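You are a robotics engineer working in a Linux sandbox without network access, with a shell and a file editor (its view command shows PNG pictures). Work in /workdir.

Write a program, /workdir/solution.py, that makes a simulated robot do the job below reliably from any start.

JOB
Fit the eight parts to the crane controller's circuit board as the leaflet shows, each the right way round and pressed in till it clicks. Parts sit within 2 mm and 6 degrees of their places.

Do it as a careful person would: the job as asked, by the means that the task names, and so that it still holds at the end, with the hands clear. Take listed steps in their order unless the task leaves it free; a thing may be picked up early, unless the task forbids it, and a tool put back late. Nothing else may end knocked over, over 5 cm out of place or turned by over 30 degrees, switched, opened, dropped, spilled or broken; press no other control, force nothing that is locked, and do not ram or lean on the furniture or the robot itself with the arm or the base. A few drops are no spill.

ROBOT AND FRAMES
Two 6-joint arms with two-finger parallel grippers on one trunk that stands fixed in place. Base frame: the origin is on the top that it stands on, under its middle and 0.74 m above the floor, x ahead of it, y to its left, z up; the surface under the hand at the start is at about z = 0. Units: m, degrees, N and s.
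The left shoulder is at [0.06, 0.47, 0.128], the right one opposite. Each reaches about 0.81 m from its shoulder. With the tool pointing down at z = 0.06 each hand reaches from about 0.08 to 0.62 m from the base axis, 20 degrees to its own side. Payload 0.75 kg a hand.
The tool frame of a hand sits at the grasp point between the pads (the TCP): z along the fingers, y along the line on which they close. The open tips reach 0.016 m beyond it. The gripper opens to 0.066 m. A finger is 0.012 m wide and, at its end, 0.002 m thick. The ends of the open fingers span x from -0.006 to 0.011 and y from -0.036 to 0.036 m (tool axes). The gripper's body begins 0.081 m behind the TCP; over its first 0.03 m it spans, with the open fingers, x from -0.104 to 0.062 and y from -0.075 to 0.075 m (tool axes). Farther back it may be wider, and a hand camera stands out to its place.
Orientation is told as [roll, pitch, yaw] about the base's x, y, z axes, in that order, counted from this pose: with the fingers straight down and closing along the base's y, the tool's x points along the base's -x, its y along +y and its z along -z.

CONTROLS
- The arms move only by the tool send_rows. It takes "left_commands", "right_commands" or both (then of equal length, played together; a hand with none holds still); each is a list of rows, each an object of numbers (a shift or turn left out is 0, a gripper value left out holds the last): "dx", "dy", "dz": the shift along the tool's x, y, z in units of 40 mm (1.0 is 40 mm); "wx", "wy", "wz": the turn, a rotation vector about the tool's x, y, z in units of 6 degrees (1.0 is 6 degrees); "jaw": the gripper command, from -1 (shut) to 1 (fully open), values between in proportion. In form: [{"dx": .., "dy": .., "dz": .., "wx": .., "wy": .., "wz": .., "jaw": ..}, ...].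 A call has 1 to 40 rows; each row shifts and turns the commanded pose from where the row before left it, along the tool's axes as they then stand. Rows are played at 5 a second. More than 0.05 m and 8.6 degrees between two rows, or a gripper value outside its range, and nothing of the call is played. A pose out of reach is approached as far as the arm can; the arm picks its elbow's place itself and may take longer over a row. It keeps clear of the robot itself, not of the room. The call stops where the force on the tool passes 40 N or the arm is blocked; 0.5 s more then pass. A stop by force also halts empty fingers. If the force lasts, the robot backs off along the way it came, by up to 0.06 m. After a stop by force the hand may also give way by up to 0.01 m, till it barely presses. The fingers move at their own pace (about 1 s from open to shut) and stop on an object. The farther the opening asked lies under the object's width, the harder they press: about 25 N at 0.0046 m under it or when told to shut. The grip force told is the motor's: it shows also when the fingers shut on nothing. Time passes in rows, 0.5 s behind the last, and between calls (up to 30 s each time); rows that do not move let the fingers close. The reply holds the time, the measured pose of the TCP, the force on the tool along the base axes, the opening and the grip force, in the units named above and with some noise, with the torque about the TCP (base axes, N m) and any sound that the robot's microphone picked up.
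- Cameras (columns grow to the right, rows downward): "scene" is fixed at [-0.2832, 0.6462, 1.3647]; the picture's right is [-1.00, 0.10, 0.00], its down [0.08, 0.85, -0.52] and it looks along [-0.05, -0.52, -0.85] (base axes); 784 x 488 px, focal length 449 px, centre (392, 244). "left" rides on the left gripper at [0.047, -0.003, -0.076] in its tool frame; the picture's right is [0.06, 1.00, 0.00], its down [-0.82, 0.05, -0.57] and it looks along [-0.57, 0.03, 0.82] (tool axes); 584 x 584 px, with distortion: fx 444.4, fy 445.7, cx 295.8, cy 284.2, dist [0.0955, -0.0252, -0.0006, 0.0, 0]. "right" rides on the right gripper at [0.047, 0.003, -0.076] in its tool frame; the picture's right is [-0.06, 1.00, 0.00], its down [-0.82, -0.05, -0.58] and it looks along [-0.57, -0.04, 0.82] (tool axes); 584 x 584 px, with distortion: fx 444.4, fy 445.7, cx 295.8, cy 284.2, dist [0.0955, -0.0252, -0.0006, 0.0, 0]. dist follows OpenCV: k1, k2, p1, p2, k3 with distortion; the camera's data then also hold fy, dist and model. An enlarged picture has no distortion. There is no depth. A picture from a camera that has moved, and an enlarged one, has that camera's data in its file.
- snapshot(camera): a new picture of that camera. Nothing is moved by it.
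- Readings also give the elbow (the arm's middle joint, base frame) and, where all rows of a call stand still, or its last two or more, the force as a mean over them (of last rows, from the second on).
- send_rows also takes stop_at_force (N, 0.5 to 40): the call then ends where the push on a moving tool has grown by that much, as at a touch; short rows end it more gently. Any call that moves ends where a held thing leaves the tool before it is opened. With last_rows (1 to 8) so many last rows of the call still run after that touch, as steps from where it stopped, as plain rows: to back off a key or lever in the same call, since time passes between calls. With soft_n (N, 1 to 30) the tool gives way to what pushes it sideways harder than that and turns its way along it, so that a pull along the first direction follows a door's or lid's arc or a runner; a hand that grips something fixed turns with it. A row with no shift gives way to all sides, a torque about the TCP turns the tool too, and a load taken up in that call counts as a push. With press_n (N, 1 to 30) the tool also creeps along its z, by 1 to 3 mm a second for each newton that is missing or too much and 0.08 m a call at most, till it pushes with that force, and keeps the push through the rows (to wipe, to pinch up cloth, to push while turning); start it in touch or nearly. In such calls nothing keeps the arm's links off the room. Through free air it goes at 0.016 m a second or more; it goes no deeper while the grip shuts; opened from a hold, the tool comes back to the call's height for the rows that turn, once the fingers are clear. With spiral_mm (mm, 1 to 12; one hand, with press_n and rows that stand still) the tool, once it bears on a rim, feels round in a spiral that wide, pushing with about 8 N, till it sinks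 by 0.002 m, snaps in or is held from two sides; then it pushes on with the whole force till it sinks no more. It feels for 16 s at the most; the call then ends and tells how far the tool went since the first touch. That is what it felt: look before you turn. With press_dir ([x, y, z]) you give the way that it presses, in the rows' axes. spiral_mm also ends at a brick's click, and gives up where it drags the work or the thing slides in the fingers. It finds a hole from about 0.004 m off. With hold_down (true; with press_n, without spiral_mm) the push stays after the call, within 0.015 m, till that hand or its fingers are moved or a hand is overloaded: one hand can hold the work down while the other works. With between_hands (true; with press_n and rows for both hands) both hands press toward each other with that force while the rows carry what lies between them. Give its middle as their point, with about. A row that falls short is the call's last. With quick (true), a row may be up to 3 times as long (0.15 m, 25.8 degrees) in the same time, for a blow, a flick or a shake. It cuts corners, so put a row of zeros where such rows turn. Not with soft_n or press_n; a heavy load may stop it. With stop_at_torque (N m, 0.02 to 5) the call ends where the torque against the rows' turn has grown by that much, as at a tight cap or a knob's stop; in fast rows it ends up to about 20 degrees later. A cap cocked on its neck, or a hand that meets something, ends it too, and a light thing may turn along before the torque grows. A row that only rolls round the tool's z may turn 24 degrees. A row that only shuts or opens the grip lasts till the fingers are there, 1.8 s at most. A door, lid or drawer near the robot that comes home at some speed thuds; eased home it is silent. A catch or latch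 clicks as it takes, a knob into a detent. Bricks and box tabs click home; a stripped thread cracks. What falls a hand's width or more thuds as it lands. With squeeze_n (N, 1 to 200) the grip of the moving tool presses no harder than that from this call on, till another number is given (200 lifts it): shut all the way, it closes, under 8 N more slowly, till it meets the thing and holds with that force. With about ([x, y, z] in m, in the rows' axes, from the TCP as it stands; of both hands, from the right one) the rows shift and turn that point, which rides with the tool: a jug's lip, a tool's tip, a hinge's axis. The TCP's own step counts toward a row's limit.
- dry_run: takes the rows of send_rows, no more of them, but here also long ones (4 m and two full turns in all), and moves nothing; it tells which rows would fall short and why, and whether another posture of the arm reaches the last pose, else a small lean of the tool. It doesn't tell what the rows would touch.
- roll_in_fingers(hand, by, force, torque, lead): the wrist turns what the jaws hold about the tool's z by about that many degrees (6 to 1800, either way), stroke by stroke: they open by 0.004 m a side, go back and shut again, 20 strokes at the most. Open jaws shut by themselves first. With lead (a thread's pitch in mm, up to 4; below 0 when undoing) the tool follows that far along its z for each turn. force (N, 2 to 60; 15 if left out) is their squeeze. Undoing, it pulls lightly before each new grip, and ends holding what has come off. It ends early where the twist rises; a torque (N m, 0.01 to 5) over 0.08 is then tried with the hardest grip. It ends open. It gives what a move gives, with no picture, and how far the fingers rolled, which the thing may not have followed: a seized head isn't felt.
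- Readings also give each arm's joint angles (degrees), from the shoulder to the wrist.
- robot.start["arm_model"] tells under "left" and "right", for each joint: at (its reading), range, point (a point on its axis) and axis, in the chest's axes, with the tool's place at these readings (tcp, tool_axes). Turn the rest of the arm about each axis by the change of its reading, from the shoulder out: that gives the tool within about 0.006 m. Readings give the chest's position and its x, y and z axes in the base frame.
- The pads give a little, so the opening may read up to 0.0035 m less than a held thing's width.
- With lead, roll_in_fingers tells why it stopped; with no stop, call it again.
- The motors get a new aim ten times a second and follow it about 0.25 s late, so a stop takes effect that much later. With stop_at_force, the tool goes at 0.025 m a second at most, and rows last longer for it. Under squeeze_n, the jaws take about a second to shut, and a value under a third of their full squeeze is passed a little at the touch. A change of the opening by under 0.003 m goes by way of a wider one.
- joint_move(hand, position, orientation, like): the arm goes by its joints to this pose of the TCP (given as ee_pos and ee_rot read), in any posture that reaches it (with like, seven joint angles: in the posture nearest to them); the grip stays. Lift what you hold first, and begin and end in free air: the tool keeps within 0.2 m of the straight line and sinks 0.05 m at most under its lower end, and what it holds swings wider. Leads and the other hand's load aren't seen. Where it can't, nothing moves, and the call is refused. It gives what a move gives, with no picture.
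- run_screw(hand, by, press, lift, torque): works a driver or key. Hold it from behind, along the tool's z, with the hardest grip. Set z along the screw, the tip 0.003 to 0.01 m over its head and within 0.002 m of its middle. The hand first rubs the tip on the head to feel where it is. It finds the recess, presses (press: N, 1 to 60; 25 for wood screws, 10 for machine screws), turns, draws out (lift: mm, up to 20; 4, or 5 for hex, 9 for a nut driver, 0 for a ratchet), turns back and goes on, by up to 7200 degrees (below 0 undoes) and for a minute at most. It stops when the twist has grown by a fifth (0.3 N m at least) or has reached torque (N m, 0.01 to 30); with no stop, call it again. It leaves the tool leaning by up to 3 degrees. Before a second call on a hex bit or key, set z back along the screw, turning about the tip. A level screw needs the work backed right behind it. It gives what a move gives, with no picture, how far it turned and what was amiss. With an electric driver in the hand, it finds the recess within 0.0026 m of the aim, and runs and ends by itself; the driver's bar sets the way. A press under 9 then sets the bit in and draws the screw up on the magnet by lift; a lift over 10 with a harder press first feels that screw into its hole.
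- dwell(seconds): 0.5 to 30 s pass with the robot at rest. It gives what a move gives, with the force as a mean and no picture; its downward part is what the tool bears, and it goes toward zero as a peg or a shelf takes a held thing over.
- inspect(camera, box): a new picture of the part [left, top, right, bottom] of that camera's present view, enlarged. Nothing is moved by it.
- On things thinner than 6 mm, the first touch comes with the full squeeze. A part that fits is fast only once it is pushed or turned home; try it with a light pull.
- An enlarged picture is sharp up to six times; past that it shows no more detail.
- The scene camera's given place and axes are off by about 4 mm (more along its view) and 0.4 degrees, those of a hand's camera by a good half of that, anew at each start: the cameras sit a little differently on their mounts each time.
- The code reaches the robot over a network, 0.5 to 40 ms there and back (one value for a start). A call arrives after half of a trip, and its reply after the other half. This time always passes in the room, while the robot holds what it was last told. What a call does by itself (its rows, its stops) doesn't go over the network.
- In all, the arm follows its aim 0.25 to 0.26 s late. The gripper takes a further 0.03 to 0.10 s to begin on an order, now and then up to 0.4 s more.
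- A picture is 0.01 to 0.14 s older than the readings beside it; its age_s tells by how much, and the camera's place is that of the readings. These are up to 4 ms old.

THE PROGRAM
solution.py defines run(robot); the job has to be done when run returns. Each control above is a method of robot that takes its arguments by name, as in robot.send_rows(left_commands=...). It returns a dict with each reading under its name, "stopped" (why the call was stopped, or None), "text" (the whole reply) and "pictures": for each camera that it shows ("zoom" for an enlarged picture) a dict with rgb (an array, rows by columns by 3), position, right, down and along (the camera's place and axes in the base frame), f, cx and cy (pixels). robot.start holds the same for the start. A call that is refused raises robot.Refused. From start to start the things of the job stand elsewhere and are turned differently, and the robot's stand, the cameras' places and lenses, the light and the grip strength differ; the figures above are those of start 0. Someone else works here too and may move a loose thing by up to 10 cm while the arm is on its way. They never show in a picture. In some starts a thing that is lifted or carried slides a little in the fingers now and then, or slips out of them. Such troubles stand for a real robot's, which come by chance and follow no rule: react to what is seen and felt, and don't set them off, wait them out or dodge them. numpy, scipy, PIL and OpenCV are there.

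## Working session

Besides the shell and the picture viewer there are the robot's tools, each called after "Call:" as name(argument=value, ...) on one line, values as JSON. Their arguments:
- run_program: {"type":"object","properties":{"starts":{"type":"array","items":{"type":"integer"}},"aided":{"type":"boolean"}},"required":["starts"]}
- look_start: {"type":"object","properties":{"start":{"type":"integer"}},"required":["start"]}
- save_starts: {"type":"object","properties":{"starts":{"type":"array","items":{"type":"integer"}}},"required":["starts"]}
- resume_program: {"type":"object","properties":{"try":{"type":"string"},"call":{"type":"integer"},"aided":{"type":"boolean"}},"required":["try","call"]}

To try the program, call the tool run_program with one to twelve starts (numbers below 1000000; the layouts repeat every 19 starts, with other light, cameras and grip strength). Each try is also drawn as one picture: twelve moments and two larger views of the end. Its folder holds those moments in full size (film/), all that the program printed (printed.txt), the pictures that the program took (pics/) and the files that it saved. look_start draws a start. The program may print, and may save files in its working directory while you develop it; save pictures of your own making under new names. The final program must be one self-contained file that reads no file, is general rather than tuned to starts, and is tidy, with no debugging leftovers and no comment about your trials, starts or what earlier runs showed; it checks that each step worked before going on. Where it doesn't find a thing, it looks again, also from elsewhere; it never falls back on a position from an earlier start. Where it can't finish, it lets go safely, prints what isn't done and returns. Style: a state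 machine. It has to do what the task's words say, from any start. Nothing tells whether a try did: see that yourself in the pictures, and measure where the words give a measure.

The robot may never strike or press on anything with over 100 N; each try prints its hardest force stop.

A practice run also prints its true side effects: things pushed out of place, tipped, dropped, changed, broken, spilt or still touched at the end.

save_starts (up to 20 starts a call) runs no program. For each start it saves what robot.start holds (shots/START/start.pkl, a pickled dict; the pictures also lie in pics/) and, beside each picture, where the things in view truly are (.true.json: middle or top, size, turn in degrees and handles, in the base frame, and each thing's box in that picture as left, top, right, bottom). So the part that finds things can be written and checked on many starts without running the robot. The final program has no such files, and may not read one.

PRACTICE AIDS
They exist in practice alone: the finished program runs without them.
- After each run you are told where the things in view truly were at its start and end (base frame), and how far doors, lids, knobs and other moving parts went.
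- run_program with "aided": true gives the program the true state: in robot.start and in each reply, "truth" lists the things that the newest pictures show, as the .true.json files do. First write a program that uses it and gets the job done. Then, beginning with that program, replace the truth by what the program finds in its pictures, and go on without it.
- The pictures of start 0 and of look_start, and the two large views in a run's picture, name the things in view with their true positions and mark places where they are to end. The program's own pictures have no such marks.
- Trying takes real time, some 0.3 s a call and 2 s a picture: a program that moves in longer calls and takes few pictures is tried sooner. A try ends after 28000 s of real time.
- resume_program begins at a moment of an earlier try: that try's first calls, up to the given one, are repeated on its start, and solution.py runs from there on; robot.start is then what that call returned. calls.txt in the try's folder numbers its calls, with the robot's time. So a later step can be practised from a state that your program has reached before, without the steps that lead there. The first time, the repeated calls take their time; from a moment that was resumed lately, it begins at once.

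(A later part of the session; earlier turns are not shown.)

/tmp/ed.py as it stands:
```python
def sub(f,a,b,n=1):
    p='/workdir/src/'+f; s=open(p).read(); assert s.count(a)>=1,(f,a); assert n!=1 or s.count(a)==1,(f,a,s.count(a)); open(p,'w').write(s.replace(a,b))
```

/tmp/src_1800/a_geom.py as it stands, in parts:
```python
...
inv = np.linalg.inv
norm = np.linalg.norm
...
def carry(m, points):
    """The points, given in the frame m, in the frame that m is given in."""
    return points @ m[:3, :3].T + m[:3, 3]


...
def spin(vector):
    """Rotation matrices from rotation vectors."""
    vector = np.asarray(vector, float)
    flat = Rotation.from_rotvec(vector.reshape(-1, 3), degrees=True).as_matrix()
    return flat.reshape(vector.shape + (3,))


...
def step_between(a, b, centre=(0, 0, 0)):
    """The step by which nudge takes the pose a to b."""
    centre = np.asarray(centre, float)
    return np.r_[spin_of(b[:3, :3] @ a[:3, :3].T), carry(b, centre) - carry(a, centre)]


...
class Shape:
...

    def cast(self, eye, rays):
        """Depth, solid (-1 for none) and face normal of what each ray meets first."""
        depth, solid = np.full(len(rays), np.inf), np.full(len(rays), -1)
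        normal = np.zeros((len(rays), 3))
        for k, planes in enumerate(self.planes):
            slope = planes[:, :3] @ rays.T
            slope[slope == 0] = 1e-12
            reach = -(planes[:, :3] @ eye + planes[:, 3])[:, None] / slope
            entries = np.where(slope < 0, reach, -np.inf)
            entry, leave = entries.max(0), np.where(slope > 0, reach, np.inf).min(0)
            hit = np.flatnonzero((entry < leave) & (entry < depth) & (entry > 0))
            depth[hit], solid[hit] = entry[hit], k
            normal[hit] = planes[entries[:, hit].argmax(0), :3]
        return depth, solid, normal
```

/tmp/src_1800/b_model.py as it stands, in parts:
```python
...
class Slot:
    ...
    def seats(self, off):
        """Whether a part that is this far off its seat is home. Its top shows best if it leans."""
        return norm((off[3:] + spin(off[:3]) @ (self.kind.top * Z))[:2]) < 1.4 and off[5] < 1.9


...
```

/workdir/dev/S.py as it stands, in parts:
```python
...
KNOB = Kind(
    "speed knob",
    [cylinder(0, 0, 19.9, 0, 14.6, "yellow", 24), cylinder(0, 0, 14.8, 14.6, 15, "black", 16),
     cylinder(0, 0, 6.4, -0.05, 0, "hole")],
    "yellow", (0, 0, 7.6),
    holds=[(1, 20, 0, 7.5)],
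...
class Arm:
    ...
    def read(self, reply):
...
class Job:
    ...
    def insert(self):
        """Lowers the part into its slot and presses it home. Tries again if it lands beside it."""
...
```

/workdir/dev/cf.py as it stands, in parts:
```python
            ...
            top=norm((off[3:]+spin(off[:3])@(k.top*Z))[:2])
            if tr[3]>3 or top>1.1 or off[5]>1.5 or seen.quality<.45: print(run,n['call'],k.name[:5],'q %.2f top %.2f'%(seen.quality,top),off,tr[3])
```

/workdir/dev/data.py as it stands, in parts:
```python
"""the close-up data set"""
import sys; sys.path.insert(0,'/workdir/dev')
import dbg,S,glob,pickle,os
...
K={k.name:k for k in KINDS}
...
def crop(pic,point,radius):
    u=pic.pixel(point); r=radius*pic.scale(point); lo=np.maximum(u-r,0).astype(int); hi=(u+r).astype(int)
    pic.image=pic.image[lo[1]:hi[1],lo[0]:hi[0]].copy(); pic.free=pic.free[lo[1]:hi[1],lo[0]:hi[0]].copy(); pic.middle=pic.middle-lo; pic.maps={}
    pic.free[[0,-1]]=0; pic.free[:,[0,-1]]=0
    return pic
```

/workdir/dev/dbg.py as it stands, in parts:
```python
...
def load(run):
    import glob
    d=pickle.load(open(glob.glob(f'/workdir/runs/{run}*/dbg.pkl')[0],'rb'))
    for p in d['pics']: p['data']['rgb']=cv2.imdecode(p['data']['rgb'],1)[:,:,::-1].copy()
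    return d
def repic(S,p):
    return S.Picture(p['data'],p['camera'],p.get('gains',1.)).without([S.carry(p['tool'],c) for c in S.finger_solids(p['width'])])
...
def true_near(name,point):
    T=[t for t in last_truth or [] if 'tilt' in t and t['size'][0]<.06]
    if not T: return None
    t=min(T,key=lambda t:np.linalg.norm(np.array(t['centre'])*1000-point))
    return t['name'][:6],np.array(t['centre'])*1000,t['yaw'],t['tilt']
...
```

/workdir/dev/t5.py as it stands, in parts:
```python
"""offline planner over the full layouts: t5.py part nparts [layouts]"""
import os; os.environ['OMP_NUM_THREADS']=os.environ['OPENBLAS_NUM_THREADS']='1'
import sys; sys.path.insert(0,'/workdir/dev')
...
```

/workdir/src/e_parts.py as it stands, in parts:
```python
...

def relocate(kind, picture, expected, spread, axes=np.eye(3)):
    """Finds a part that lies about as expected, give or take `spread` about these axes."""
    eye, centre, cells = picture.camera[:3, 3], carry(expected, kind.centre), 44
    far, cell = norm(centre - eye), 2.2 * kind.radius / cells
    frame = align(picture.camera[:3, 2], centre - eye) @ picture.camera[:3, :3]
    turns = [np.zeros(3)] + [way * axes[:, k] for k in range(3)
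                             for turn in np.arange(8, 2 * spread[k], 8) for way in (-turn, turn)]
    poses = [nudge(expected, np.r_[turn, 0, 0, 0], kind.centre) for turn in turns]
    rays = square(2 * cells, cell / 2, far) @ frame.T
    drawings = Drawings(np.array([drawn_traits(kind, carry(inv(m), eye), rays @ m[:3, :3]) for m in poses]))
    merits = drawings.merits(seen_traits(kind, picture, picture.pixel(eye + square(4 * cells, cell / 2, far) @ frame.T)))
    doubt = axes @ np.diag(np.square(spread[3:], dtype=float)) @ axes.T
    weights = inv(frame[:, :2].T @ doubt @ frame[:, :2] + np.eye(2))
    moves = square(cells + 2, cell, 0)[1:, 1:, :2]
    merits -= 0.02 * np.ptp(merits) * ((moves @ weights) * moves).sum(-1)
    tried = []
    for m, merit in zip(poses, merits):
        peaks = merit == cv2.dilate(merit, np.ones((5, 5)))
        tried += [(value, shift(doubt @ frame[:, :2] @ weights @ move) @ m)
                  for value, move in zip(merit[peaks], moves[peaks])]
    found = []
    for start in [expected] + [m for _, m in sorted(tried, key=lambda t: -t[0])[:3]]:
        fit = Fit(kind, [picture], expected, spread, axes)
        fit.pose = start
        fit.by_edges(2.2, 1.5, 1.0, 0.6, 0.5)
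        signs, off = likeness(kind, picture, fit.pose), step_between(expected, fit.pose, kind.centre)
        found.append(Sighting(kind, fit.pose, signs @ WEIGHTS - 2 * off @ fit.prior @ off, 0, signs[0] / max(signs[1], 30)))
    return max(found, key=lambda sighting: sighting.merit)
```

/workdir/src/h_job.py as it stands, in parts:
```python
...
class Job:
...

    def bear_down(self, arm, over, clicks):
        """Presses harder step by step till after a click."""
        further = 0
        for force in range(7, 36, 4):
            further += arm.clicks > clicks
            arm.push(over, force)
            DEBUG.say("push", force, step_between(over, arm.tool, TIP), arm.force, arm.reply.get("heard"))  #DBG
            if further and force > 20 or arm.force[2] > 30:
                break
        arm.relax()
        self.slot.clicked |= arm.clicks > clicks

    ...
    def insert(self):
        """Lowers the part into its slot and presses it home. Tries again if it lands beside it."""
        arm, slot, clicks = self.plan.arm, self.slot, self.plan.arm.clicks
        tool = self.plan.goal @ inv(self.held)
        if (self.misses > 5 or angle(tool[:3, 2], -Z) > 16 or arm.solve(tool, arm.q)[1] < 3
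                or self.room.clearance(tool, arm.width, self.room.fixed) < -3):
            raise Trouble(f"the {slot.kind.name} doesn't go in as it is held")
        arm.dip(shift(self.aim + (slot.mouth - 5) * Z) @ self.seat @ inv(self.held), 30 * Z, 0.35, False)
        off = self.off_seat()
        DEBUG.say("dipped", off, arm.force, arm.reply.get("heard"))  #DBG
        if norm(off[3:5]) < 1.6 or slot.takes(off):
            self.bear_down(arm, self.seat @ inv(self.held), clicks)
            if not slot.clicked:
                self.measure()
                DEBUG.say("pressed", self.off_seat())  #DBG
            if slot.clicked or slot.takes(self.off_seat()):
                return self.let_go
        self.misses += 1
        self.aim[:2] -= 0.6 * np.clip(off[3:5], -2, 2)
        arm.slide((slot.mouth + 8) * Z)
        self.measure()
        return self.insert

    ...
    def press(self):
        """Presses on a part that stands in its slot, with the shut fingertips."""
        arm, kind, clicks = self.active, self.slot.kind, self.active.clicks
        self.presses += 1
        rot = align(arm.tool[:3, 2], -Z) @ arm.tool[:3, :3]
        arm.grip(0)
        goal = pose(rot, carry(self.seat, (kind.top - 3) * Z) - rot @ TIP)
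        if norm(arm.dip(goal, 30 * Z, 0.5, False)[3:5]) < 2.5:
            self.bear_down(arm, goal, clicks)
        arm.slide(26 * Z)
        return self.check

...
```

View /tmp/o.png

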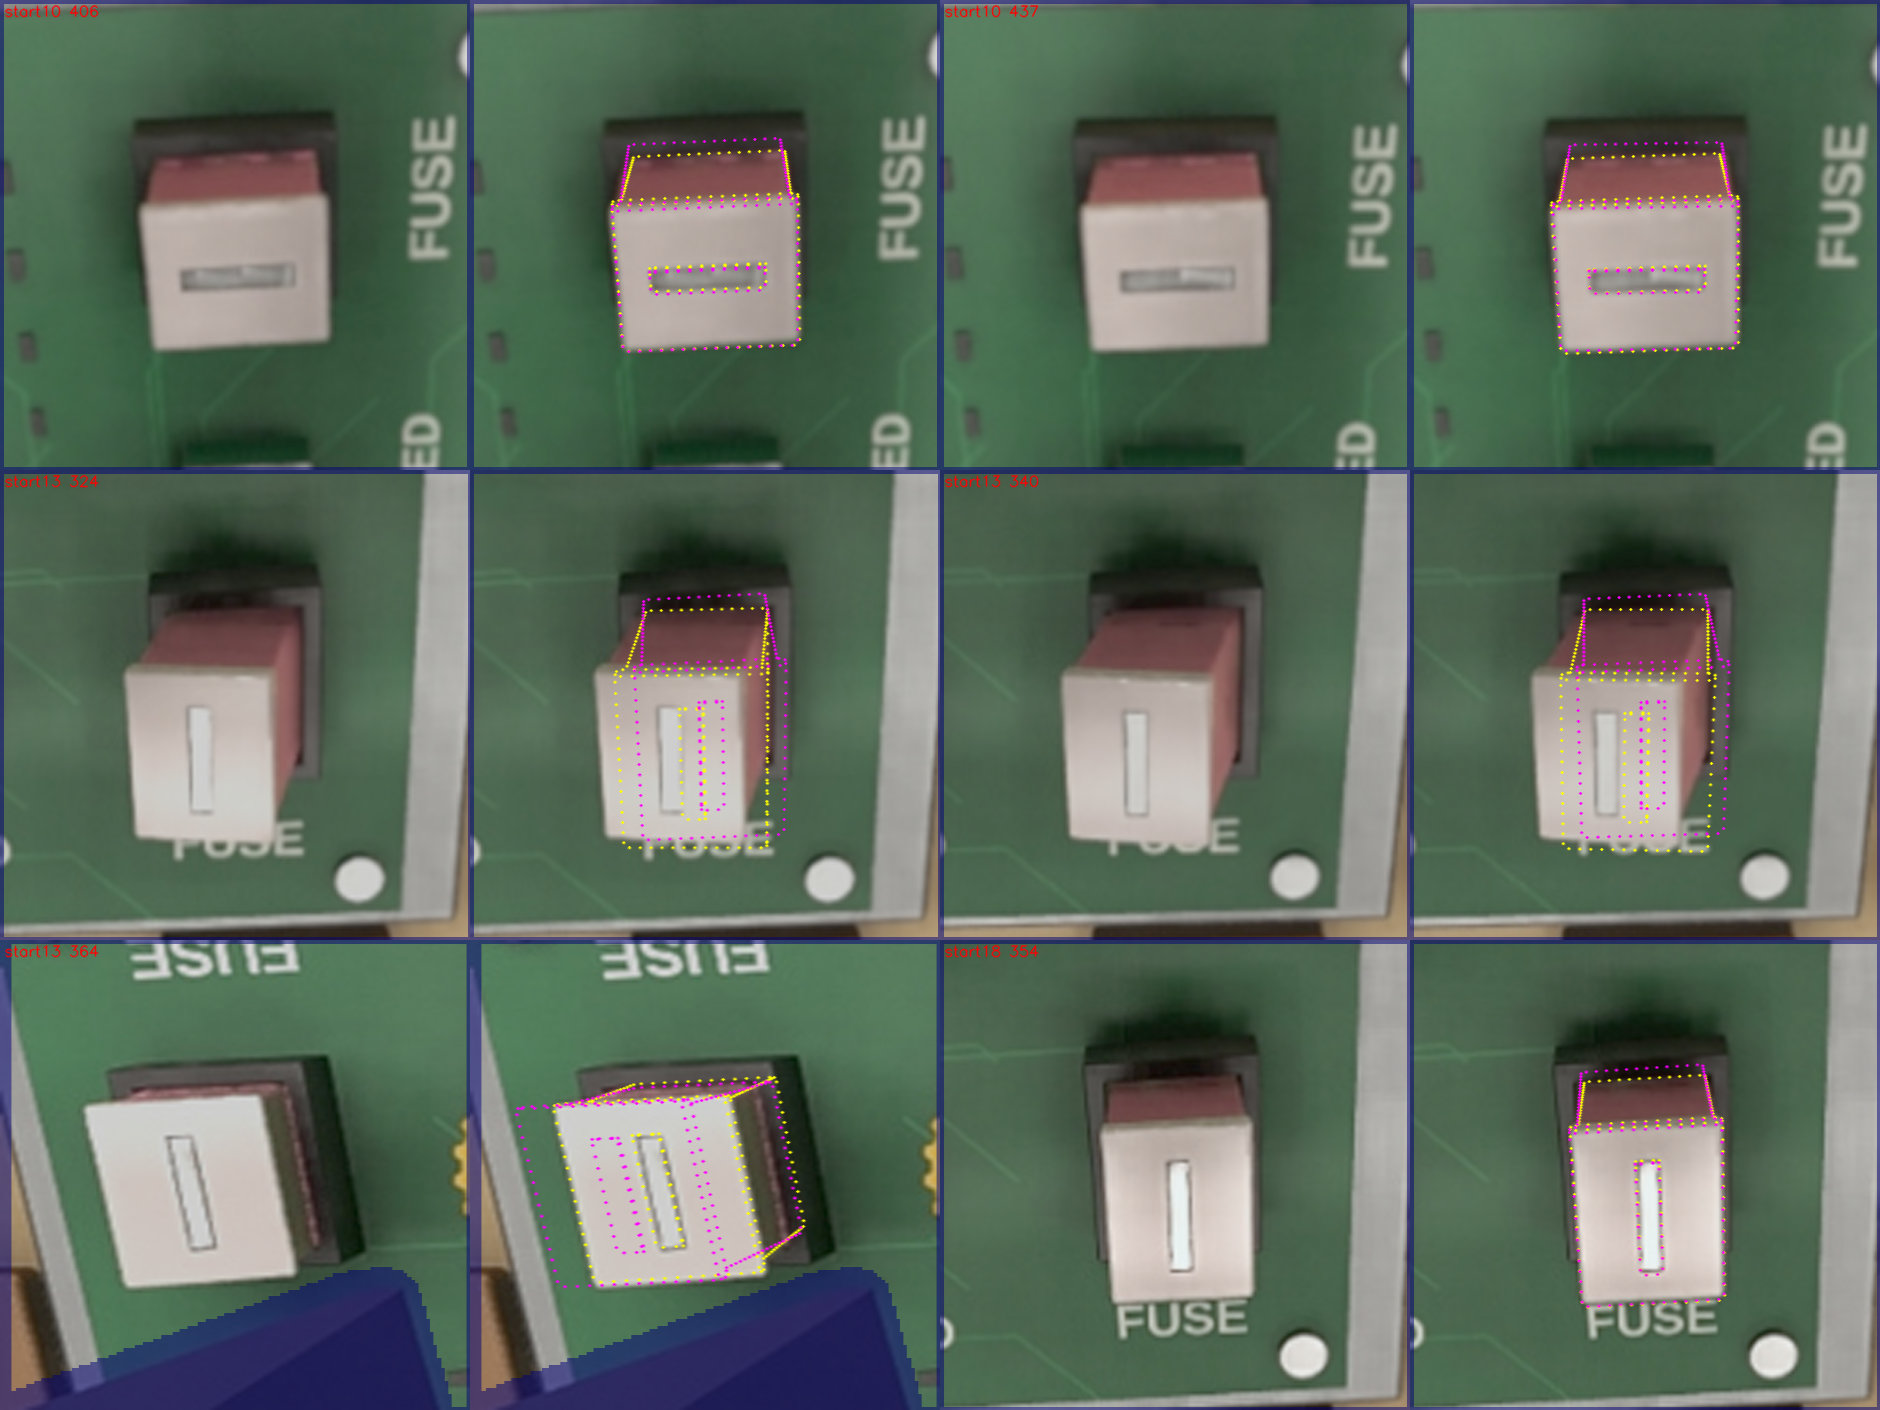

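```bash
cd /workdir; cat > /tmp/e1.py <<'E'
exec(open('/tmp/ed.py').read())
sub('a_geom.py','''    def cast(self, eye, rays):''','''    def above(self, height):
        """The same shape without the edges under this height."""
        other, kept = copy.copy(self), self.points[:, 2] > height
        other.points, other.along = self.points[kept], self.along[kept]
        return other

    def cast(self, eye, rays):''')
E
python /tmp/e1.py; python dev/build.py lib; cat > dev/cf2.py <<'E'
import os; os.environ['OMP_NUM_THREADS']=os.environ['OPENBLAS_NUM_THREADS']='1'
import sys; sys.path.insert(0,'/workdir/dev')
from data import *
cv2.setNumThreads(1)
if not os.path.exists('/tmp/checks.pkl'):
    C=[]
    for run in sorted(os.path.basename(r) for r in glob.glob('/workdir/runs/02[0-4]_*')):
        try: d=dbg.load(run)
        except Exception: continue
        for n in d['notes']:
            if n['tag']=='part' and n.get('what')=='check':
                p=d['pics'][n['pic']]; pic=dbg.repic(S,p); k=K[n['kind']]; dbg.last_truth=p['truth']
                tr=dbg.true_near('',n['expected'][:3,3])
                try: pic=crop(pic,carry(n['expected'],k.centre),k.radius*1.7)
                except Exception: continue
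                pic.image=pic.image.astype(np.float16)
                C.append(dict(id=run[1:3]+'/'+run[9:]+'/%d'%n['call'],kind=k.name,pic=pic,seat=n['expected'],tilt=tr[3],z=tr[1][2],name=tr[0]))
    pickle.dump(C,open('/tmp/checks.pkl','wb'))
H,spread=eval(sys.argv[1]); R={}
for c in pickle.load(open('/tmp/checks.pkl','rb')):
    k=K[c['kind']]; pic=c['pic']; pic.image=pic.image.astype(np.float32)
    seen=relocate(k.above(H) if k is not KNOB else k,pic,c['seat'],spread); off=step_between(c['seat'],seen.pose); pic.maps={}
    top=norm((off[3:]+spin(off[:3])@(k.top*Z))[:2])
    if c['tilt']>2 or top>1.1 or off[5]>1.6 or seen.quality<.48 or np.radians(norm(off[:2]))*k.radius>1.3: print(c['id'],k.name[:5],'q %.2f top %.2f'%(seen.quality,top),off.round(1),c['tilt'],c['z'])
    if c['tilt']<=2 and seen.quality>.45: R.setdefault(k.name[:5],[]).append((top,off[5],norm(off[:2]),seen.quality))
for k,v in R.items(): print(k,len(v),np.percentile(v,[50,95],axis=0).ravel())
E
timeout 500 python dev/cf2.py "-1,(5,5,2,1,1,2)" > /tmp/a0.txt; (timeout 250 python dev/cf2.py "7,(5,5,2,1,1,2)" > /tmp/a1.txt & timeout 250 python dev/cf2.py "7,(7,7,2,1,1,2)" > /tmp/a2.txt; wait); tail -n 40 /tmp/a0.txt /tmp/a1.txt /tmp/a2.txt
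```

```text
==> /tmp/a0.txt <==
20/12/425 motor q 0.62 top 0.81 [ 0.  -0.7 -0.5 -0.5  0.   1.7] 0 37.0
20/12/425 motor q 0.59 top 1.09 [ 5.5  1.6  0.5 -0.7  1.2  3.5] 0 37.0
20/13/324 cartr q 0.63 top 3.79 [-11.1   2.1   0.5  -1.3  -0.5   0.1] 11 37.0
20/13/340 cartr q 0.68 top 4.21 [-12.3   1.3   0.1  -0.9  -0.6   1. ] 12 38.0
20/13/364 cartr q 0.65 top 3.13 [-12.9  -0.8  -0.    0.2  -1.8  -0.2] 11 38.0
20/15/130 proce q 0.74 top 0.87 [-3.9 -1.  -0.   0.1 -0.2  1.3] 4 34.0
20/15/286 relay q 0.68 top 1.08 [-4.7 -1.3 -0.4 -0.4 -1.8  1.7] 0 39.0
22/13/369 termi q 0.31 top 0.21 [ 0.3 -0.7 -0.4  0.2  0.3 -0.2] 0 36.0
22/13/369 cartr q 0.66 top 3.26 [-13.   -0.7  -0.1   0.2  -1.7   0.1] 11 38.0
22/13/371 cartr q 0.63 top 3.77 [-9.8 -2.  -0.   0.5 -0.   1.5] 11 38.0
23/13/371 termi q 0.21 top 0.14 [ 0.2 -0.1 -0.3  0.   0.2 -0.2] 0 36.0
23/13/371 cartr q 0.63 top 3.25 [-13.   -0.7  -0.    0.2  -1.8   0.1] 11 38.0
23/13/373 termi q 0.70 top 0.14 [-4.8  0.5 -0.8 -0.1 -1.9 -0.8] 0 36.0
23/13/373 cartr q 0.66 top 3.68 [-8.2 -0.7 -0.1 -0.   0.5  1.1] 11 38.0
23/13/375 cartr q 0.59 top 2.46 [-10.7  -1.    0.3  -0.2  -1.8  -0.1] 11 38.0
23/13/382 cartr q 0.66 top 3.12 [-7.2 -0.4  0.   0.   0.3  0.3] 11 38.0
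23/13/397 termi q 0.29 top 0.22 [ 0.1 -0.7 -0.3  0.2  0.2 -0.2] 0 36.0
23/13/397 cartr q 0.47 top 0.46 [-0.1 -1.   0.1  0.2  0.4  0.2] 0 36.0
23/13/399 termi q 0.71 top 0.16 [-4.4  0.6 -0.8 -0.1 -1.7 -0.9] 0 36.0
24/16/335 cartr q 0.42 top 0.49 [-4.6  0.6 -0.1 -0.1 -1.3  0.6] 0 36.0
24/2/484 motor q 0.85 top 0.20 [-0.1 -0.2 -0.  -0.1  0.   1.7] 0 37.0
proce 26 [0.28 0.2  0.79 0.77 0.54 0.9  1.17 0.8 ]
displ 25 [ 0.26 -0.6   0.54  0.69  0.44 -0.09  1.51  0.78]
motor 53 [0.17 0.69 0.29 0.69 0.52 1.57 1.42 0.85]
relay 27 [0.53 0.79 0.49 0.75 0.82 1.29 2.15 0.82]
termi 24 [ 0.26 -0.21  0.96  0.63  0.55  0.46  4.19  0.74]
cartr 25 [0.21 0.09 2.76 0.55 0.51 0.86 4.96 0.65]
speed 27 [0.35 0.12 1.6  0.65 0.62 0.53 2.48 0.76]

==> /tmp/a1.txt <==
20/10/472 cartr q 0.48 top 0.24 [-0.5 -1.4  1.   0.4  0.  -0.1] 0 36.0
20/12/425 motor q 0.68 top 0.78 [-0.  -0.8 -0.5 -0.5  0.   1.6] 0 37.0
20/12/425 motor q 0.61 top 1.10 [ 5.5  1.9  0.4 -0.7  1.2  3.5] 0 37.0
20/12/425 cartr q 0.42 top 0.20 [-0.3 -1.1 -0.4  0.3  0.   0. ] 0 36.0
20/13/324 cartr q 0.65 top 3.75 [-11.1  -0.9   0.1  -0.   -0.5   0.1] 11 37.0
20/13/340 cartr q 0.75 top 4.17 [-11.7  -0.9  -0.3   0.   -0.4   1.1] 12 38.0
20/13/364 cartr q 0.66 top 2.84 [-7.5 -0.8 -0.   0.2 -0.1 -0.7] 11 38.0
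20/15/130 proce q 0.74 top 0.87 [-3.9 -1.1  0.   0.1 -0.2  1.3] 4 34.0
20/15/388 cartr q 0.42 top 0.17 [-0.2 -0.6  0.2  0.1  0.1 -0.1] 0 36.0
22/13/369 termi q 0.31 top 0.21 [ 0.3 -0.7 -0.4  0.2  0.3 -0.2] 0 36.0
22/13/369 cartr q 0.65 top 2.79 [-6.6 -0.5 -0.1  0.1  0.2 -0.8] 11 38.0
22/13/371 cartr q 0.58 top 3.74 [-9.2  0.8 -0.1 -0.5  0.2  1.3] 11 38.0
23/13/371 termi q 0.21 top 0.14 [ 0.2 -0.1 -0.3  0.   0.2 -0.2] 0 36.0
23/13/371 cartr q 0.69 top 2.81 [-7.1 -0.5  0.1  0.1  0.1 -0.7] 11 38.0
23/13/373 termi q 0.70 top 0.15 [-4.8  0.6 -0.8 -0.1 -1.9 -0.8] 0 36.0
23/13/373 cartr q 0.54 top 3.66 [-8.5  0.5 -0.4 -0.5  0.4  1. ] 11 38.0
23/13/375 cartr q 0.58 top 2.02 [-5.5 -1.3 -0.  -0.2 -0.2 -1.1] 11 38.0
23/13/382 cartr q 0.43 top 3.08 [-7.3 -0.3  0.1  0.   0.3  0.2] 11 38.0
23/13/395 cartr q 0.46 top 0.24 [ 0.1  0.8  0.  -0.3  0.3  0.2] 0 36.0
23/13/397 termi q 0.29 top 0.22 [ 0.1 -0.7 -0.3  0.2  0.2 -0.2] 0 36.0
23/13/397 cartr q 0.44 top 0.43 [-0.3 -1.7  0.4  0.5  0.3  0.1] 0 36.0
23/13/399 termi q 0.71 top 0.16 [-4.4  0.7 -0.8 -0.1 -1.7 -0.9] 0 36.0
24/16/335 cartr q 0.44 top 0.50 [ 0.  -0.   0.   0.1  0.5  0.5] 0 36.0
24/16/366 proce q 0.80 top 0.21 [ 0.8 -2.5 -0.1  0.5  0.3  0. ] 0 33.0
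24/17/379 cartr q 0.42 top 0.13 [ 0.9 -2.2  0.1  0.7  0.4 -0.4] 0 36.0
24/18/384 motor q 0.62 top 1.07 [ 5.2  1.6  0.3 -0.4  1.1  1.7] 0 37.0
24/2/484 motor q 0.63 top 1.02 [ 5.1  1.5  0.3 -0.5  1.1  2.7] 0 37.0
proce 26 [0.24 0.05 0.74 0.78 0.54 0.88 1.89 0.83]
displ 25 [ 0.34 -0.8   0.47  0.73  0.5  -0.4   1.42  0.78]
motor 53 [0.2  0.56 0.35 0.74 0.87 1.64 3.59 0.87]
relay 27 [0.53 0.77 0.54 0.82 0.75 1.21 0.97 0.9 ]
termi 24 [ 0.23 -0.3   0.65  0.66  0.55  0.42  4.19  0.76]
cartr 21 [ 0.22 -0.2   0.82  0.57  0.79  1.37  2.02  0.78]
speed 27 [0.35 0.12 1.6  0.65 0.62 0.53 2.48 0.76]

==> /tmp/a2.txt <==
20/10/472 cartr q 0.48 top 0.22 [-0.4 -1.5  1.   0.5  0.  -0.1] 0 36.0
20/12/425 motor q 0.68 top 0.79 [-0.  -0.8 -0.5 -0.5  0.   1.6] 0 37.0
20/12/425 motor q 0.61 top 1.10 [ 5.6  2.   0.5 -0.8  1.2  3.4] 0 37.0
20/12/425 cartr q 0.44 top 0.21 [-0.5 -1.1 -0.4  0.3 -0.   0.1] 0 36.0
20/13/324 cartr q 0.71 top 3.79 [-12.3  -1.2   0.5   0.2  -0.9   0.4] 11 37.0
20/13/340 cartr q 0.74 top 4.19 [-12.6  -1.1   0.1   0.2  -0.7   1.3] 12 38.0
20/13/364 cartr q 0.68 top 3.27 [-11.8  -2.4   0.1   0.8  -1.3   0.1] 11 38.0
20/15/130 proce q 0.75 top 0.87 [-4.  -1.1 -0.   0.1 -0.2  1.3] 4 34.0
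20/15/388 cartr q 0.46 top 0.17 [-0.2 -0.6  0.1  0.1  0.  -0.1] 0 36.0
22/13/369 termi q 0.31 top 0.23 [ 0.3 -1.  -0.3  0.3  0.3 -0.2] 0 36.0
22/13/369 cartr q 0.69 top 3.38 [-13.7  -1.4   0.1   0.4  -1.9   0.3] 11 38.0
22/13/371 cartr q 0.62 top 3.78 [-11.    0.9  -0.1  -0.6  -0.5   1.5] 11 38.0
23/13/371 termi q 0.21 top 0.15 [ 0.3 -0.3 -0.3  0.1  0.3 -0.2] 0 36.0
23/13/371 cartr q 0.71 top 3.34 [-13.9  -1.3   0.1   0.4  -2.    0.3] 11 38.0
23/13/373 termi q 0.70 top 0.15 [-4.9  0.6 -0.8 -0.1 -1.9 -0.8] 0 36.0
23/13/373 cartr q 0.73 top 3.39 [-11.3   0.8  -0.2  -0.6  -1.    1.1] 11 38.0
23/13/375 cartr q 0.57 top 2.06 [-6.2 -1.4  0.  -0.1 -0.5 -1.1] 11 38.0
23/13/382 cartr q 0.67 top 3.44 [-13.2  -0.2  -0.   -0.1  -1.7   0.9] 11 38.0
23/13/395 cartr q 0.46 top 0.25 [ 0.   0.8  0.1 -0.3  0.3  0.2] 0 36.0
23/13/397 termi q 0.28 top 0.24 [ 0.1 -0.9 -0.2  0.2  0.2 -0.1] 0 36.0
23/13/397 cartr q 0.44 top 0.37 [-0.2 -1.8  0.4  0.6  0.2  0.1] 0 36.0
23/13/399 termi q 0.71 top 0.16 [-4.4  0.7 -0.8 -0.1 -1.7 -0.9] 0 36.0
24/16/335 cartr q 0.44 top 0.50 [ 0.1 -0.   0.   0.1  0.5  0.5] 0 36.0
24/16/366 proce q 0.79 top 0.25 [ 0.8 -3.2 -0.1  0.6  0.3  0.1] 0 33.0
24/17/379 cartr q 0.42 top 0.12 [ 1.  -2.2  0.1  0.7  0.4 -0.4] 0 36.0
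24/18/384 motor q 0.62 top 1.08 [ 5.2  1.6  0.3 -0.4  1.1  1.7] 0 37.0
24/2/484 motor q 0.63 top 1.03 [ 5.2  1.7  0.3 -0.6  1.1  2.7] 0 37.0
24/2/484 cartr q 0.46 top 0.21 [-0.2 -1.4  0.1  0.4  0.1 -0.2] 0 36.0
proce 26 [0.26 0.06 0.78 0.78 0.54 0.89 2.06 0.83]
displ 25 [ 0.34 -0.81  0.47  0.73  0.49 -0.39  1.49  0.78]
motor 53 [0.2  0.57 0.37 0.74 0.89 1.65 3.71 0.87]
relay 27 [0.53 0.77 0.57 0.82 0.76 1.21 1.   0.9 ]
termi 24 [ 0.23 -0.29  0.72  0.66  0.56  0.45  4.24  0.77]
cartr 22 [ 0.21 -0.21  0.83  0.57  0.79  1.36  2.67  0.76]
speed 27 [0.36 0.2  1.68 0.64 0.62 0.5  2.31 0.76]
```

```bash
cd /workdir; cp /tmp/src_1800/a_geom.py src/a_geom.py; cat > /tmp/e1.py <<'E'
exec(open('/tmp/ed.py').read())
sub('b_model.py','''        return norm((off[3:] + spin(off[:3]) @ (self.kind.top * Z))[:2]) < 1.4 and off[5] < 1.9''','''        aside = norm((off[3:] + spin(off[:3]) @ (self.kind.top * Z))[:2])
        return aside < 1.4 and off[5] < 1.9 and np.radians(norm(off[:2])) * self.kind.radius < 2''')
sub('h_job.py','''    def bear_down(self, arm, over, clicks):
        """Presses harder step by step till after a click."""
        further = 0
        for force in range(7, 36, 4):''','''    def bear_down(self, arm, over, clicks, most):
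        """Presses harder step by step till after a click."""
        further = 0
        for force in range(7, most + 1, 4):''')
sub('h_job.py','''self.bear_down(arm, self.seat @ inv(self.held), clicks)''','''self.bear_down(arm, self.seat @ inv(self.held), clicks, 27)''')
sub('h_job.py','''self.bear_down(arm, goal, clicks)''','''self.bear_down(arm, goal, clicks, 35)''')
sub('h_job.py','''                return self.let_go
        self.misses += 1''','''                return self.let_go
            self.misses += 1
        self.misses += 1''')
E
python /tmp/e1.py; python dev/build.py final; python -c "
import ast;s=open('/workdir/solution.py').read();ast.parse(s);print(len(s.splitlines()), 'DEBUG' in s)"; rm -rf runs/01[0-2]_*/pics runs/0[12]*/pics; du -sh runs
```

```text
2179 False
1.3G	runs
```

Call:
run_program(starts=[38,39,40], aided=false)

```text
start 38: the program ran to its end; ended at 769 s after 500 calls; force stops 0; side effects: none; picture: runs/025_start38/film.png
truly, at the start (base frame, m): processor module middle [0.288, 0.1, 0.022], turned -180.0 degrees; display module middle [0.395, -0.012, 0.024], turned -148.0 degrees; motor driver middle [0.201, 0.185, 0.026], turned -158.0 degrees; motor driver middle [0.391, 0.252, 0.012], turned -38.0 degrees; relay middle [0.139, -0.167, 0.009], turned 41.0 degrees; terminal plug middle [0.397, -0.217, 0.025], turned -90.0 degrees; cartridge fuse middle [0.337, -0.178, 0.025], turned -172.0 degrees; speed knob middle [0.464, -0.07, 0.008], turned -21.0 degrees; controller circuit board middle [0.288, -0.035, 0.028], turned -90.0 degrees; circuit kit board middle [0.3, -0.035, 0.009], turned -90.0 degrees; teal club t-shirt middle [0.401, 0.381, 0.038], its own corners (two of the hem,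 then the upper outer ends) [[0.319, 0.394, 0.002], [0.411, 0.408, 0.002], [0.42, 0.281, 0.001], [0.345, 0.457, 0.002]], the middle of its top edge [0.491, 0.322, 0.001], 16% lying open; circuit leaflet middle [0.571, -0.05, 0.133], turned -91.0 degrees; teal club t-shirt middle [0.404, -0.506, 0.035], its own corners (two of the hem, then the upper outer ends) [[0.431, -0.55, 0.001], [0.393, -0.51, 0.001], [0.429, -0.396, 0.001], [0.438, -0.477, 0.001]], the middle of its top edge [0.423, -0.483, 0.066], 16% lying open
truly, at the end (base frame, m): processor module middle [0.262, 0.021, 0.033], turned -90.0 degrees; display module middle [0.316, 0.02, 0.036], turned -90.0 degrees; motor driver middle [0.316, -0.035, 0.037], turned -90.0 degrees; motor driver middle [0.262, -0.035, 0.037], turned -90.0 degrees; relay middle [0.316, -0.073, 0.039], turned -90.0 degrees; terminal plug middle [0.316, -0.107, 0.036], turned -91.0 degrees; cartridge fuse middle [0.262, -0.106, 0.036], turned 90.0 degrees; speed knob middle [0.262, -0.073, 0.04], turned -90.0 degrees; teal club t-shirt middle [0.401, 0.381, 0.038], its own corners (two of the hem, then the upper outer ends) [[0.319, 0.394, 0.002], [0.411, 0.408, 0.002], [0.42, 0.281, 0.001], [0.345, 0.457, 0.002]], the middle of its top edge [0.491, 0.322, 0.001], 16% lying open; teal club t-shirt middle [0.404, -0.506, 0.035], its own corners (two of the hem, then the upper outer ends) [[0.431, -0.55, 0.001], [0.393, -0.51, 0.001], [0.429, -0.396, 0.001], [0.438, -0.477, 0.001]], the middle of its top edge [0.423, -0.483, 0.066], 16% lying open; folded club t-shirt middle [0.09, -0.713, 0.031], turned -89.0 degrees; folded club t-shirt middle [0.099, -0.708, 0.01], turned -91.0 degrees; controller circuit board middle [0.288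, -0.035, 0.028], turned -90.0 degrees
All eight parts are fitted.

start 39: the program ran to its end; ended at 570 s after 349 calls; force stops 0; side effects: none; picture: runs/025_start39/film.png
truly, at the start (base frame, m): processor module middle [0.36, 0.0, 0.008], turned -68.0 degrees; display module middle [0.034, 0.169, 0.01], turned 38.0 degrees; relay middle [0.301, -0.215, 0.027], turned 177.0 degrees; terminal plug middle [0.264, -0.197, 0.025], turned 52.0 degrees; speed knob middle [0.337, -0.077, 0.01], turned -85.0 degrees; circuit leaflet middle [0.479, -0.036, 0.133], turned -91.0 degrees; teal club t-shirt middle [0.301, 0.381, 0.038], its own corners (two of the hem, then the upper outer ends) [[0.219, 0.394, 0.002], [0.311, 0.408, 0.002], [0.32, 0.281, 0.001], [0.245, 0.457, 0.002]], the middle of its top edge [0.391, 0.322, 0.001], 16% lying open; controller circuit board middle [0.188, -0.035, 0.028], turned -90.0 degrees; circuit kit board middle [0.2, -0.035, 0.009], turned -90.0 degrees; teal club t-shirt middle [0.304, -0.507, 0.035], its own corners (two of the hem, then the upper outer ends) [[0.33, -0.55, 0.001], [0.293, -0.51, 0.001], [0.329, -0.397, 0.001], [0.338, -0.477, 0.001]], the middle of its top edge [0.323, -0.483, 0.066], 16% lying open
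truly, at the end (base frame, m): processor module middle [0.161, 0.02, 0.033], turned -90.0 degrees; display module middle [0.215, 0.02, 0.035], turned -90.0 degrees; motor driver middle [0.161, -0.036, 0.037], turned -90.0 degrees; motor driver middle [0.215, -0.036, 0.037], turned -90.0 degrees; relay middle [0.215, -0.074, 0.039], turned -90.0 degrees; terminal plug middle [0.215, -0.107, 0.036], turned -89.0 degrees; cartridge fuse middle [0.161, -0.108, 0.036], turned -89.0 degrees; speed knob middle [0.161, -0.074, 0.04], turned -105.0 degrees; teal club t-shirt middle [0.301, 0.381, 0.038], its own corners (two of the hem, then the upper outer ends) [[0.219, 0.394, 0.002], [0.311, 0.408, 0.002], [0.32, 0.281, 0.001], [0.245, 0.457, 0.002]], the middle of its top edge [0.391, 0.322, 0.001], 16% lying open; teal club t-shirt middle [0.304, -0.507, 0.035], its own corners (two of the hem, then the upper outer ends) [[0.33, -0.55, 0.001], [0.293, -0.51, 0.001], [0.329, -0.397, 0.001], [0.338, -0.477, 0.001]], the middle of its top edge [0.323, -0.483, 0.066], 16% lying open; controller circuit board middle [0.187, -0.036, 0.028], turned -90.0 degrees; circuit kit board middle [0.2, -0.035, 0.009], turned -90.0 degrees; folded club t-shirt middle [-0.01, -0.713, 0.031], turned -89.0 degrees; folded club t-shirt middle [-0.002, -0.708, 0.01], turned -91.0 degrees
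All eight parts are fitted.

start 40: the program ran to its end; ended at 723 s after 480 calls; force stops 0; side effects: none; picture: runs/025_start40/film.png
truly, at the start (base frame, m): processor module middle [0.154, 0.052, 0.022], turned 14.0 degrees; motor driver middle [0.195, 0.198, 0.012], turned -4.0 degrees; motor driver middle [0.245, 0.152, 0.026], turned 153.0 degrees; relay middle [0.31, -0.224, 0.027], turned 121.0 degrees; terminal plug middle [0.33, -0.308, 0.025], turned -136.0 degrees; cartridge fuse middle [0.354, -0.007, 0.025], turned -50.0 degrees; speed knob middle [0.103, -0.23, 0.008], turned 166.0 degrees; controller circuit board middle [0.238, -0.085, 0.028], turned -90.0 degrees; circuit kit board middle [0.25, -0.085, 0.009], turned -90.0 degrees; circuit leaflet middle [0.524, -0.037, 0.133], turned -89.0 degrees; teal club t-shirt middle [0.351, 0.331, 0.038], its own corners (two of the hem, then the upper outer ends) [[0.269, 0.344, 0.002], [0.361, 0.358, 0.002], [0.37, 0.231, 0.001], [0.295, 0.407, 0.002]], the middle of its top edge [0.441, 0.272, 0.001], 16% lying open
truly, at the end (base frame, m): processor module middle [0.212, -0.029, 0.033], turned -89.0 degrees; display module middle [0.266, -0.029, 0.035], turned -90.0 degrees; motor driver middle [0.212, -0.084, 0.037], turned -90.0 degrees; motor driver middle [0.266, -0.084, 0.037], turned -89.0 degrees; relay middle [0.265, -0.123, 0.039], turned -89.0 degrees; terminal plug middle [0.265, -0.156, 0.036], turned -90.0 degrees; cartridge fuse middle [0.211, -0.156, 0.036], turned 91.0 degrees; speed knob middle [0.211, -0.122, 0.04], turned 151.0 degrees; teal club t-shirt middle [0.351, 0.331, 0.038], its own corners (two of the hem, then the upper outer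 ends) [[0.269, 0.344, 0.002], [0.361, 0.358, 0.002], [0.37, 0.231, 0.001], [0.295, 0.407, 0.002]], the middle of its top edge [0.441, 0.272, 0.001], 16% lying open; teal club t-shirt middle [0.354, -0.556, 0.035], its own corners (two of the hem, then the upper outer ends) [[0.381, -0.6, 0.001], [0.343, -0.56, 0.001], [0.379, -0.446, 0.001], [0.388, -0.527, 0.001]], the middle of its top edge [0.373, -0.533, 0.066], 16% lying open; controller circuit board middle [0.238, -0.084, 0.028], turned -90.0 degrees; circuit kit board middle [0.25, -0.085, 0.009], turned -90.0 degrees
Setback: the left arm stopped in row 10 (left hand): the held thing left the tool
All eight parts are fitted.
```

View /workdir/runs/025_start40/film.png

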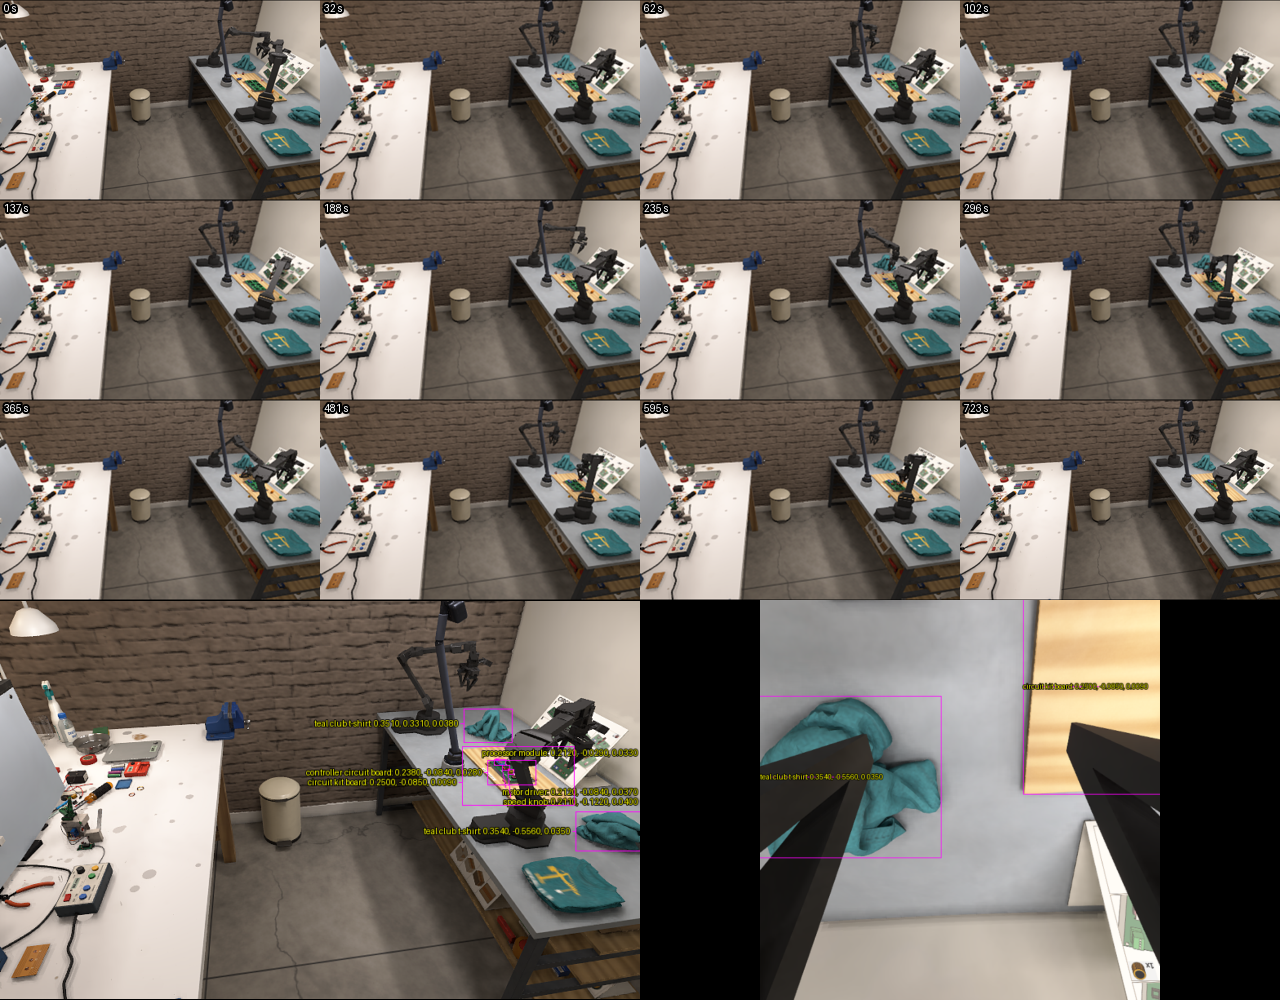

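```bash
cd /workdir; ls runs/025_start40 runs/025_start40/pics | head -30; ls runs/025_start40/pics | wc -l; ls v pics | head -60
```

```text
runs/025_start40:
calls.txt
film
film.png
pics
printed.txt
solution.py

runs/025_start40/pics:
000_left.json
000_left.png
000_right.json
000_right.png
000_scene.json
000_scene.png
003_right.json
003_right.png
006_right.json
006_right.png
008_right.json
008_right.png
011_right.json
011_right.png
013_right.json
013_right.png
016_right.json
016_right.png
018_right.json
018_right.png
022_left.json
228
pics:

v:
a.png
b.png
pdims.pkl
r1.png
rect0.png
s1.png
vias.npy
x20.npy
```

```bash
cd /workdir; ls runs/025_start40/pics | tail -6; ls runs | head -20; ls runs/00[1-3]*/ | head -40
```

```text
520_zoom.json
520_zoom.png
522_zoom.json
522_zoom.png
524_zoom.json
524_zoom.png
002_start0
003_start0
004_start0
005_start0
005_start1
005_start7
006_start1
007_start1
012_start13
012_start2
013_start19
013_start20
013_start21
013_start22
013_start23
013_start24
013_start25
013_start27
013_start28
014_start26
runs/002_start0/:
calls.txt
film.png
log.pkl
printed.txt
solution.py

runs/003_start0/:
calls.txt
film.png
log.pkl
printed.txt
solution.py
```

```bash
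cd /workdir; python - <<'E'
import cv2,numpy as np,glob
ims=[cv2.resize(cv2.imread(sorted(glob.glob('runs/025_start%d/pics/*zoom.png'%s))[-1]),(640,640)) for s in (38,39,40)]
cv2.imwrite('/tmp/o.png',np.hstack(ims))
E
ls -la v /tmp/*.png | head -40
```

```text
-rw-r--r-- 1 agent agent 2088098 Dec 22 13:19 /tmp/008_start14.png
-rw-r--r-- 1 agent agent 2084213 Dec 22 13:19 /tmp/008_start2.png
-rw-r--r-- 1 agent agent 2132670 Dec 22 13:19 /tmp/008_start3.png
-rw-r--r-- 1 agent agent 2118793 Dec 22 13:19 /tmp/008_start5.png
-rw-r--r-- 1 agent agent 1477331 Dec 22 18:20 /tmp/o.png
-rw-r--r-- 1 agent agent 1949532 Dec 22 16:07 /tmp/o1.png
-rw-r--r-- 1 agent agent 1874415 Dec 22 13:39 /tmp/o2.png

v:
total 11104
drwxr-xr-x 2 agent agent    4096 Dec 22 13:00 .
drwxr-xr-x 9 agent agent    4096 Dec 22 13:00 ..
-rw-r--r-- 1 agent agent 1942293 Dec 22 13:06 a.png
-rw-r--r-- 1 agent agent 3367006 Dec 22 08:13 b.png
-rw-r--r-- 1 agent agent    2112 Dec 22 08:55 pdims.pkl
-rw-r--r-- 1 agent agent 2514824 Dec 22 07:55 r1.png
-rw-r--r-- 1 agent agent 1258349 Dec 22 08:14 rect0.png
-rw-r--r-- 1 agent agent 2253252 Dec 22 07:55 s1.png
-rw-r--r-- 1 agent agent     624 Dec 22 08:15 vias.npy
-rw-r--r-- 1 agent agent     176 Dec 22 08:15 x20.npy
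```

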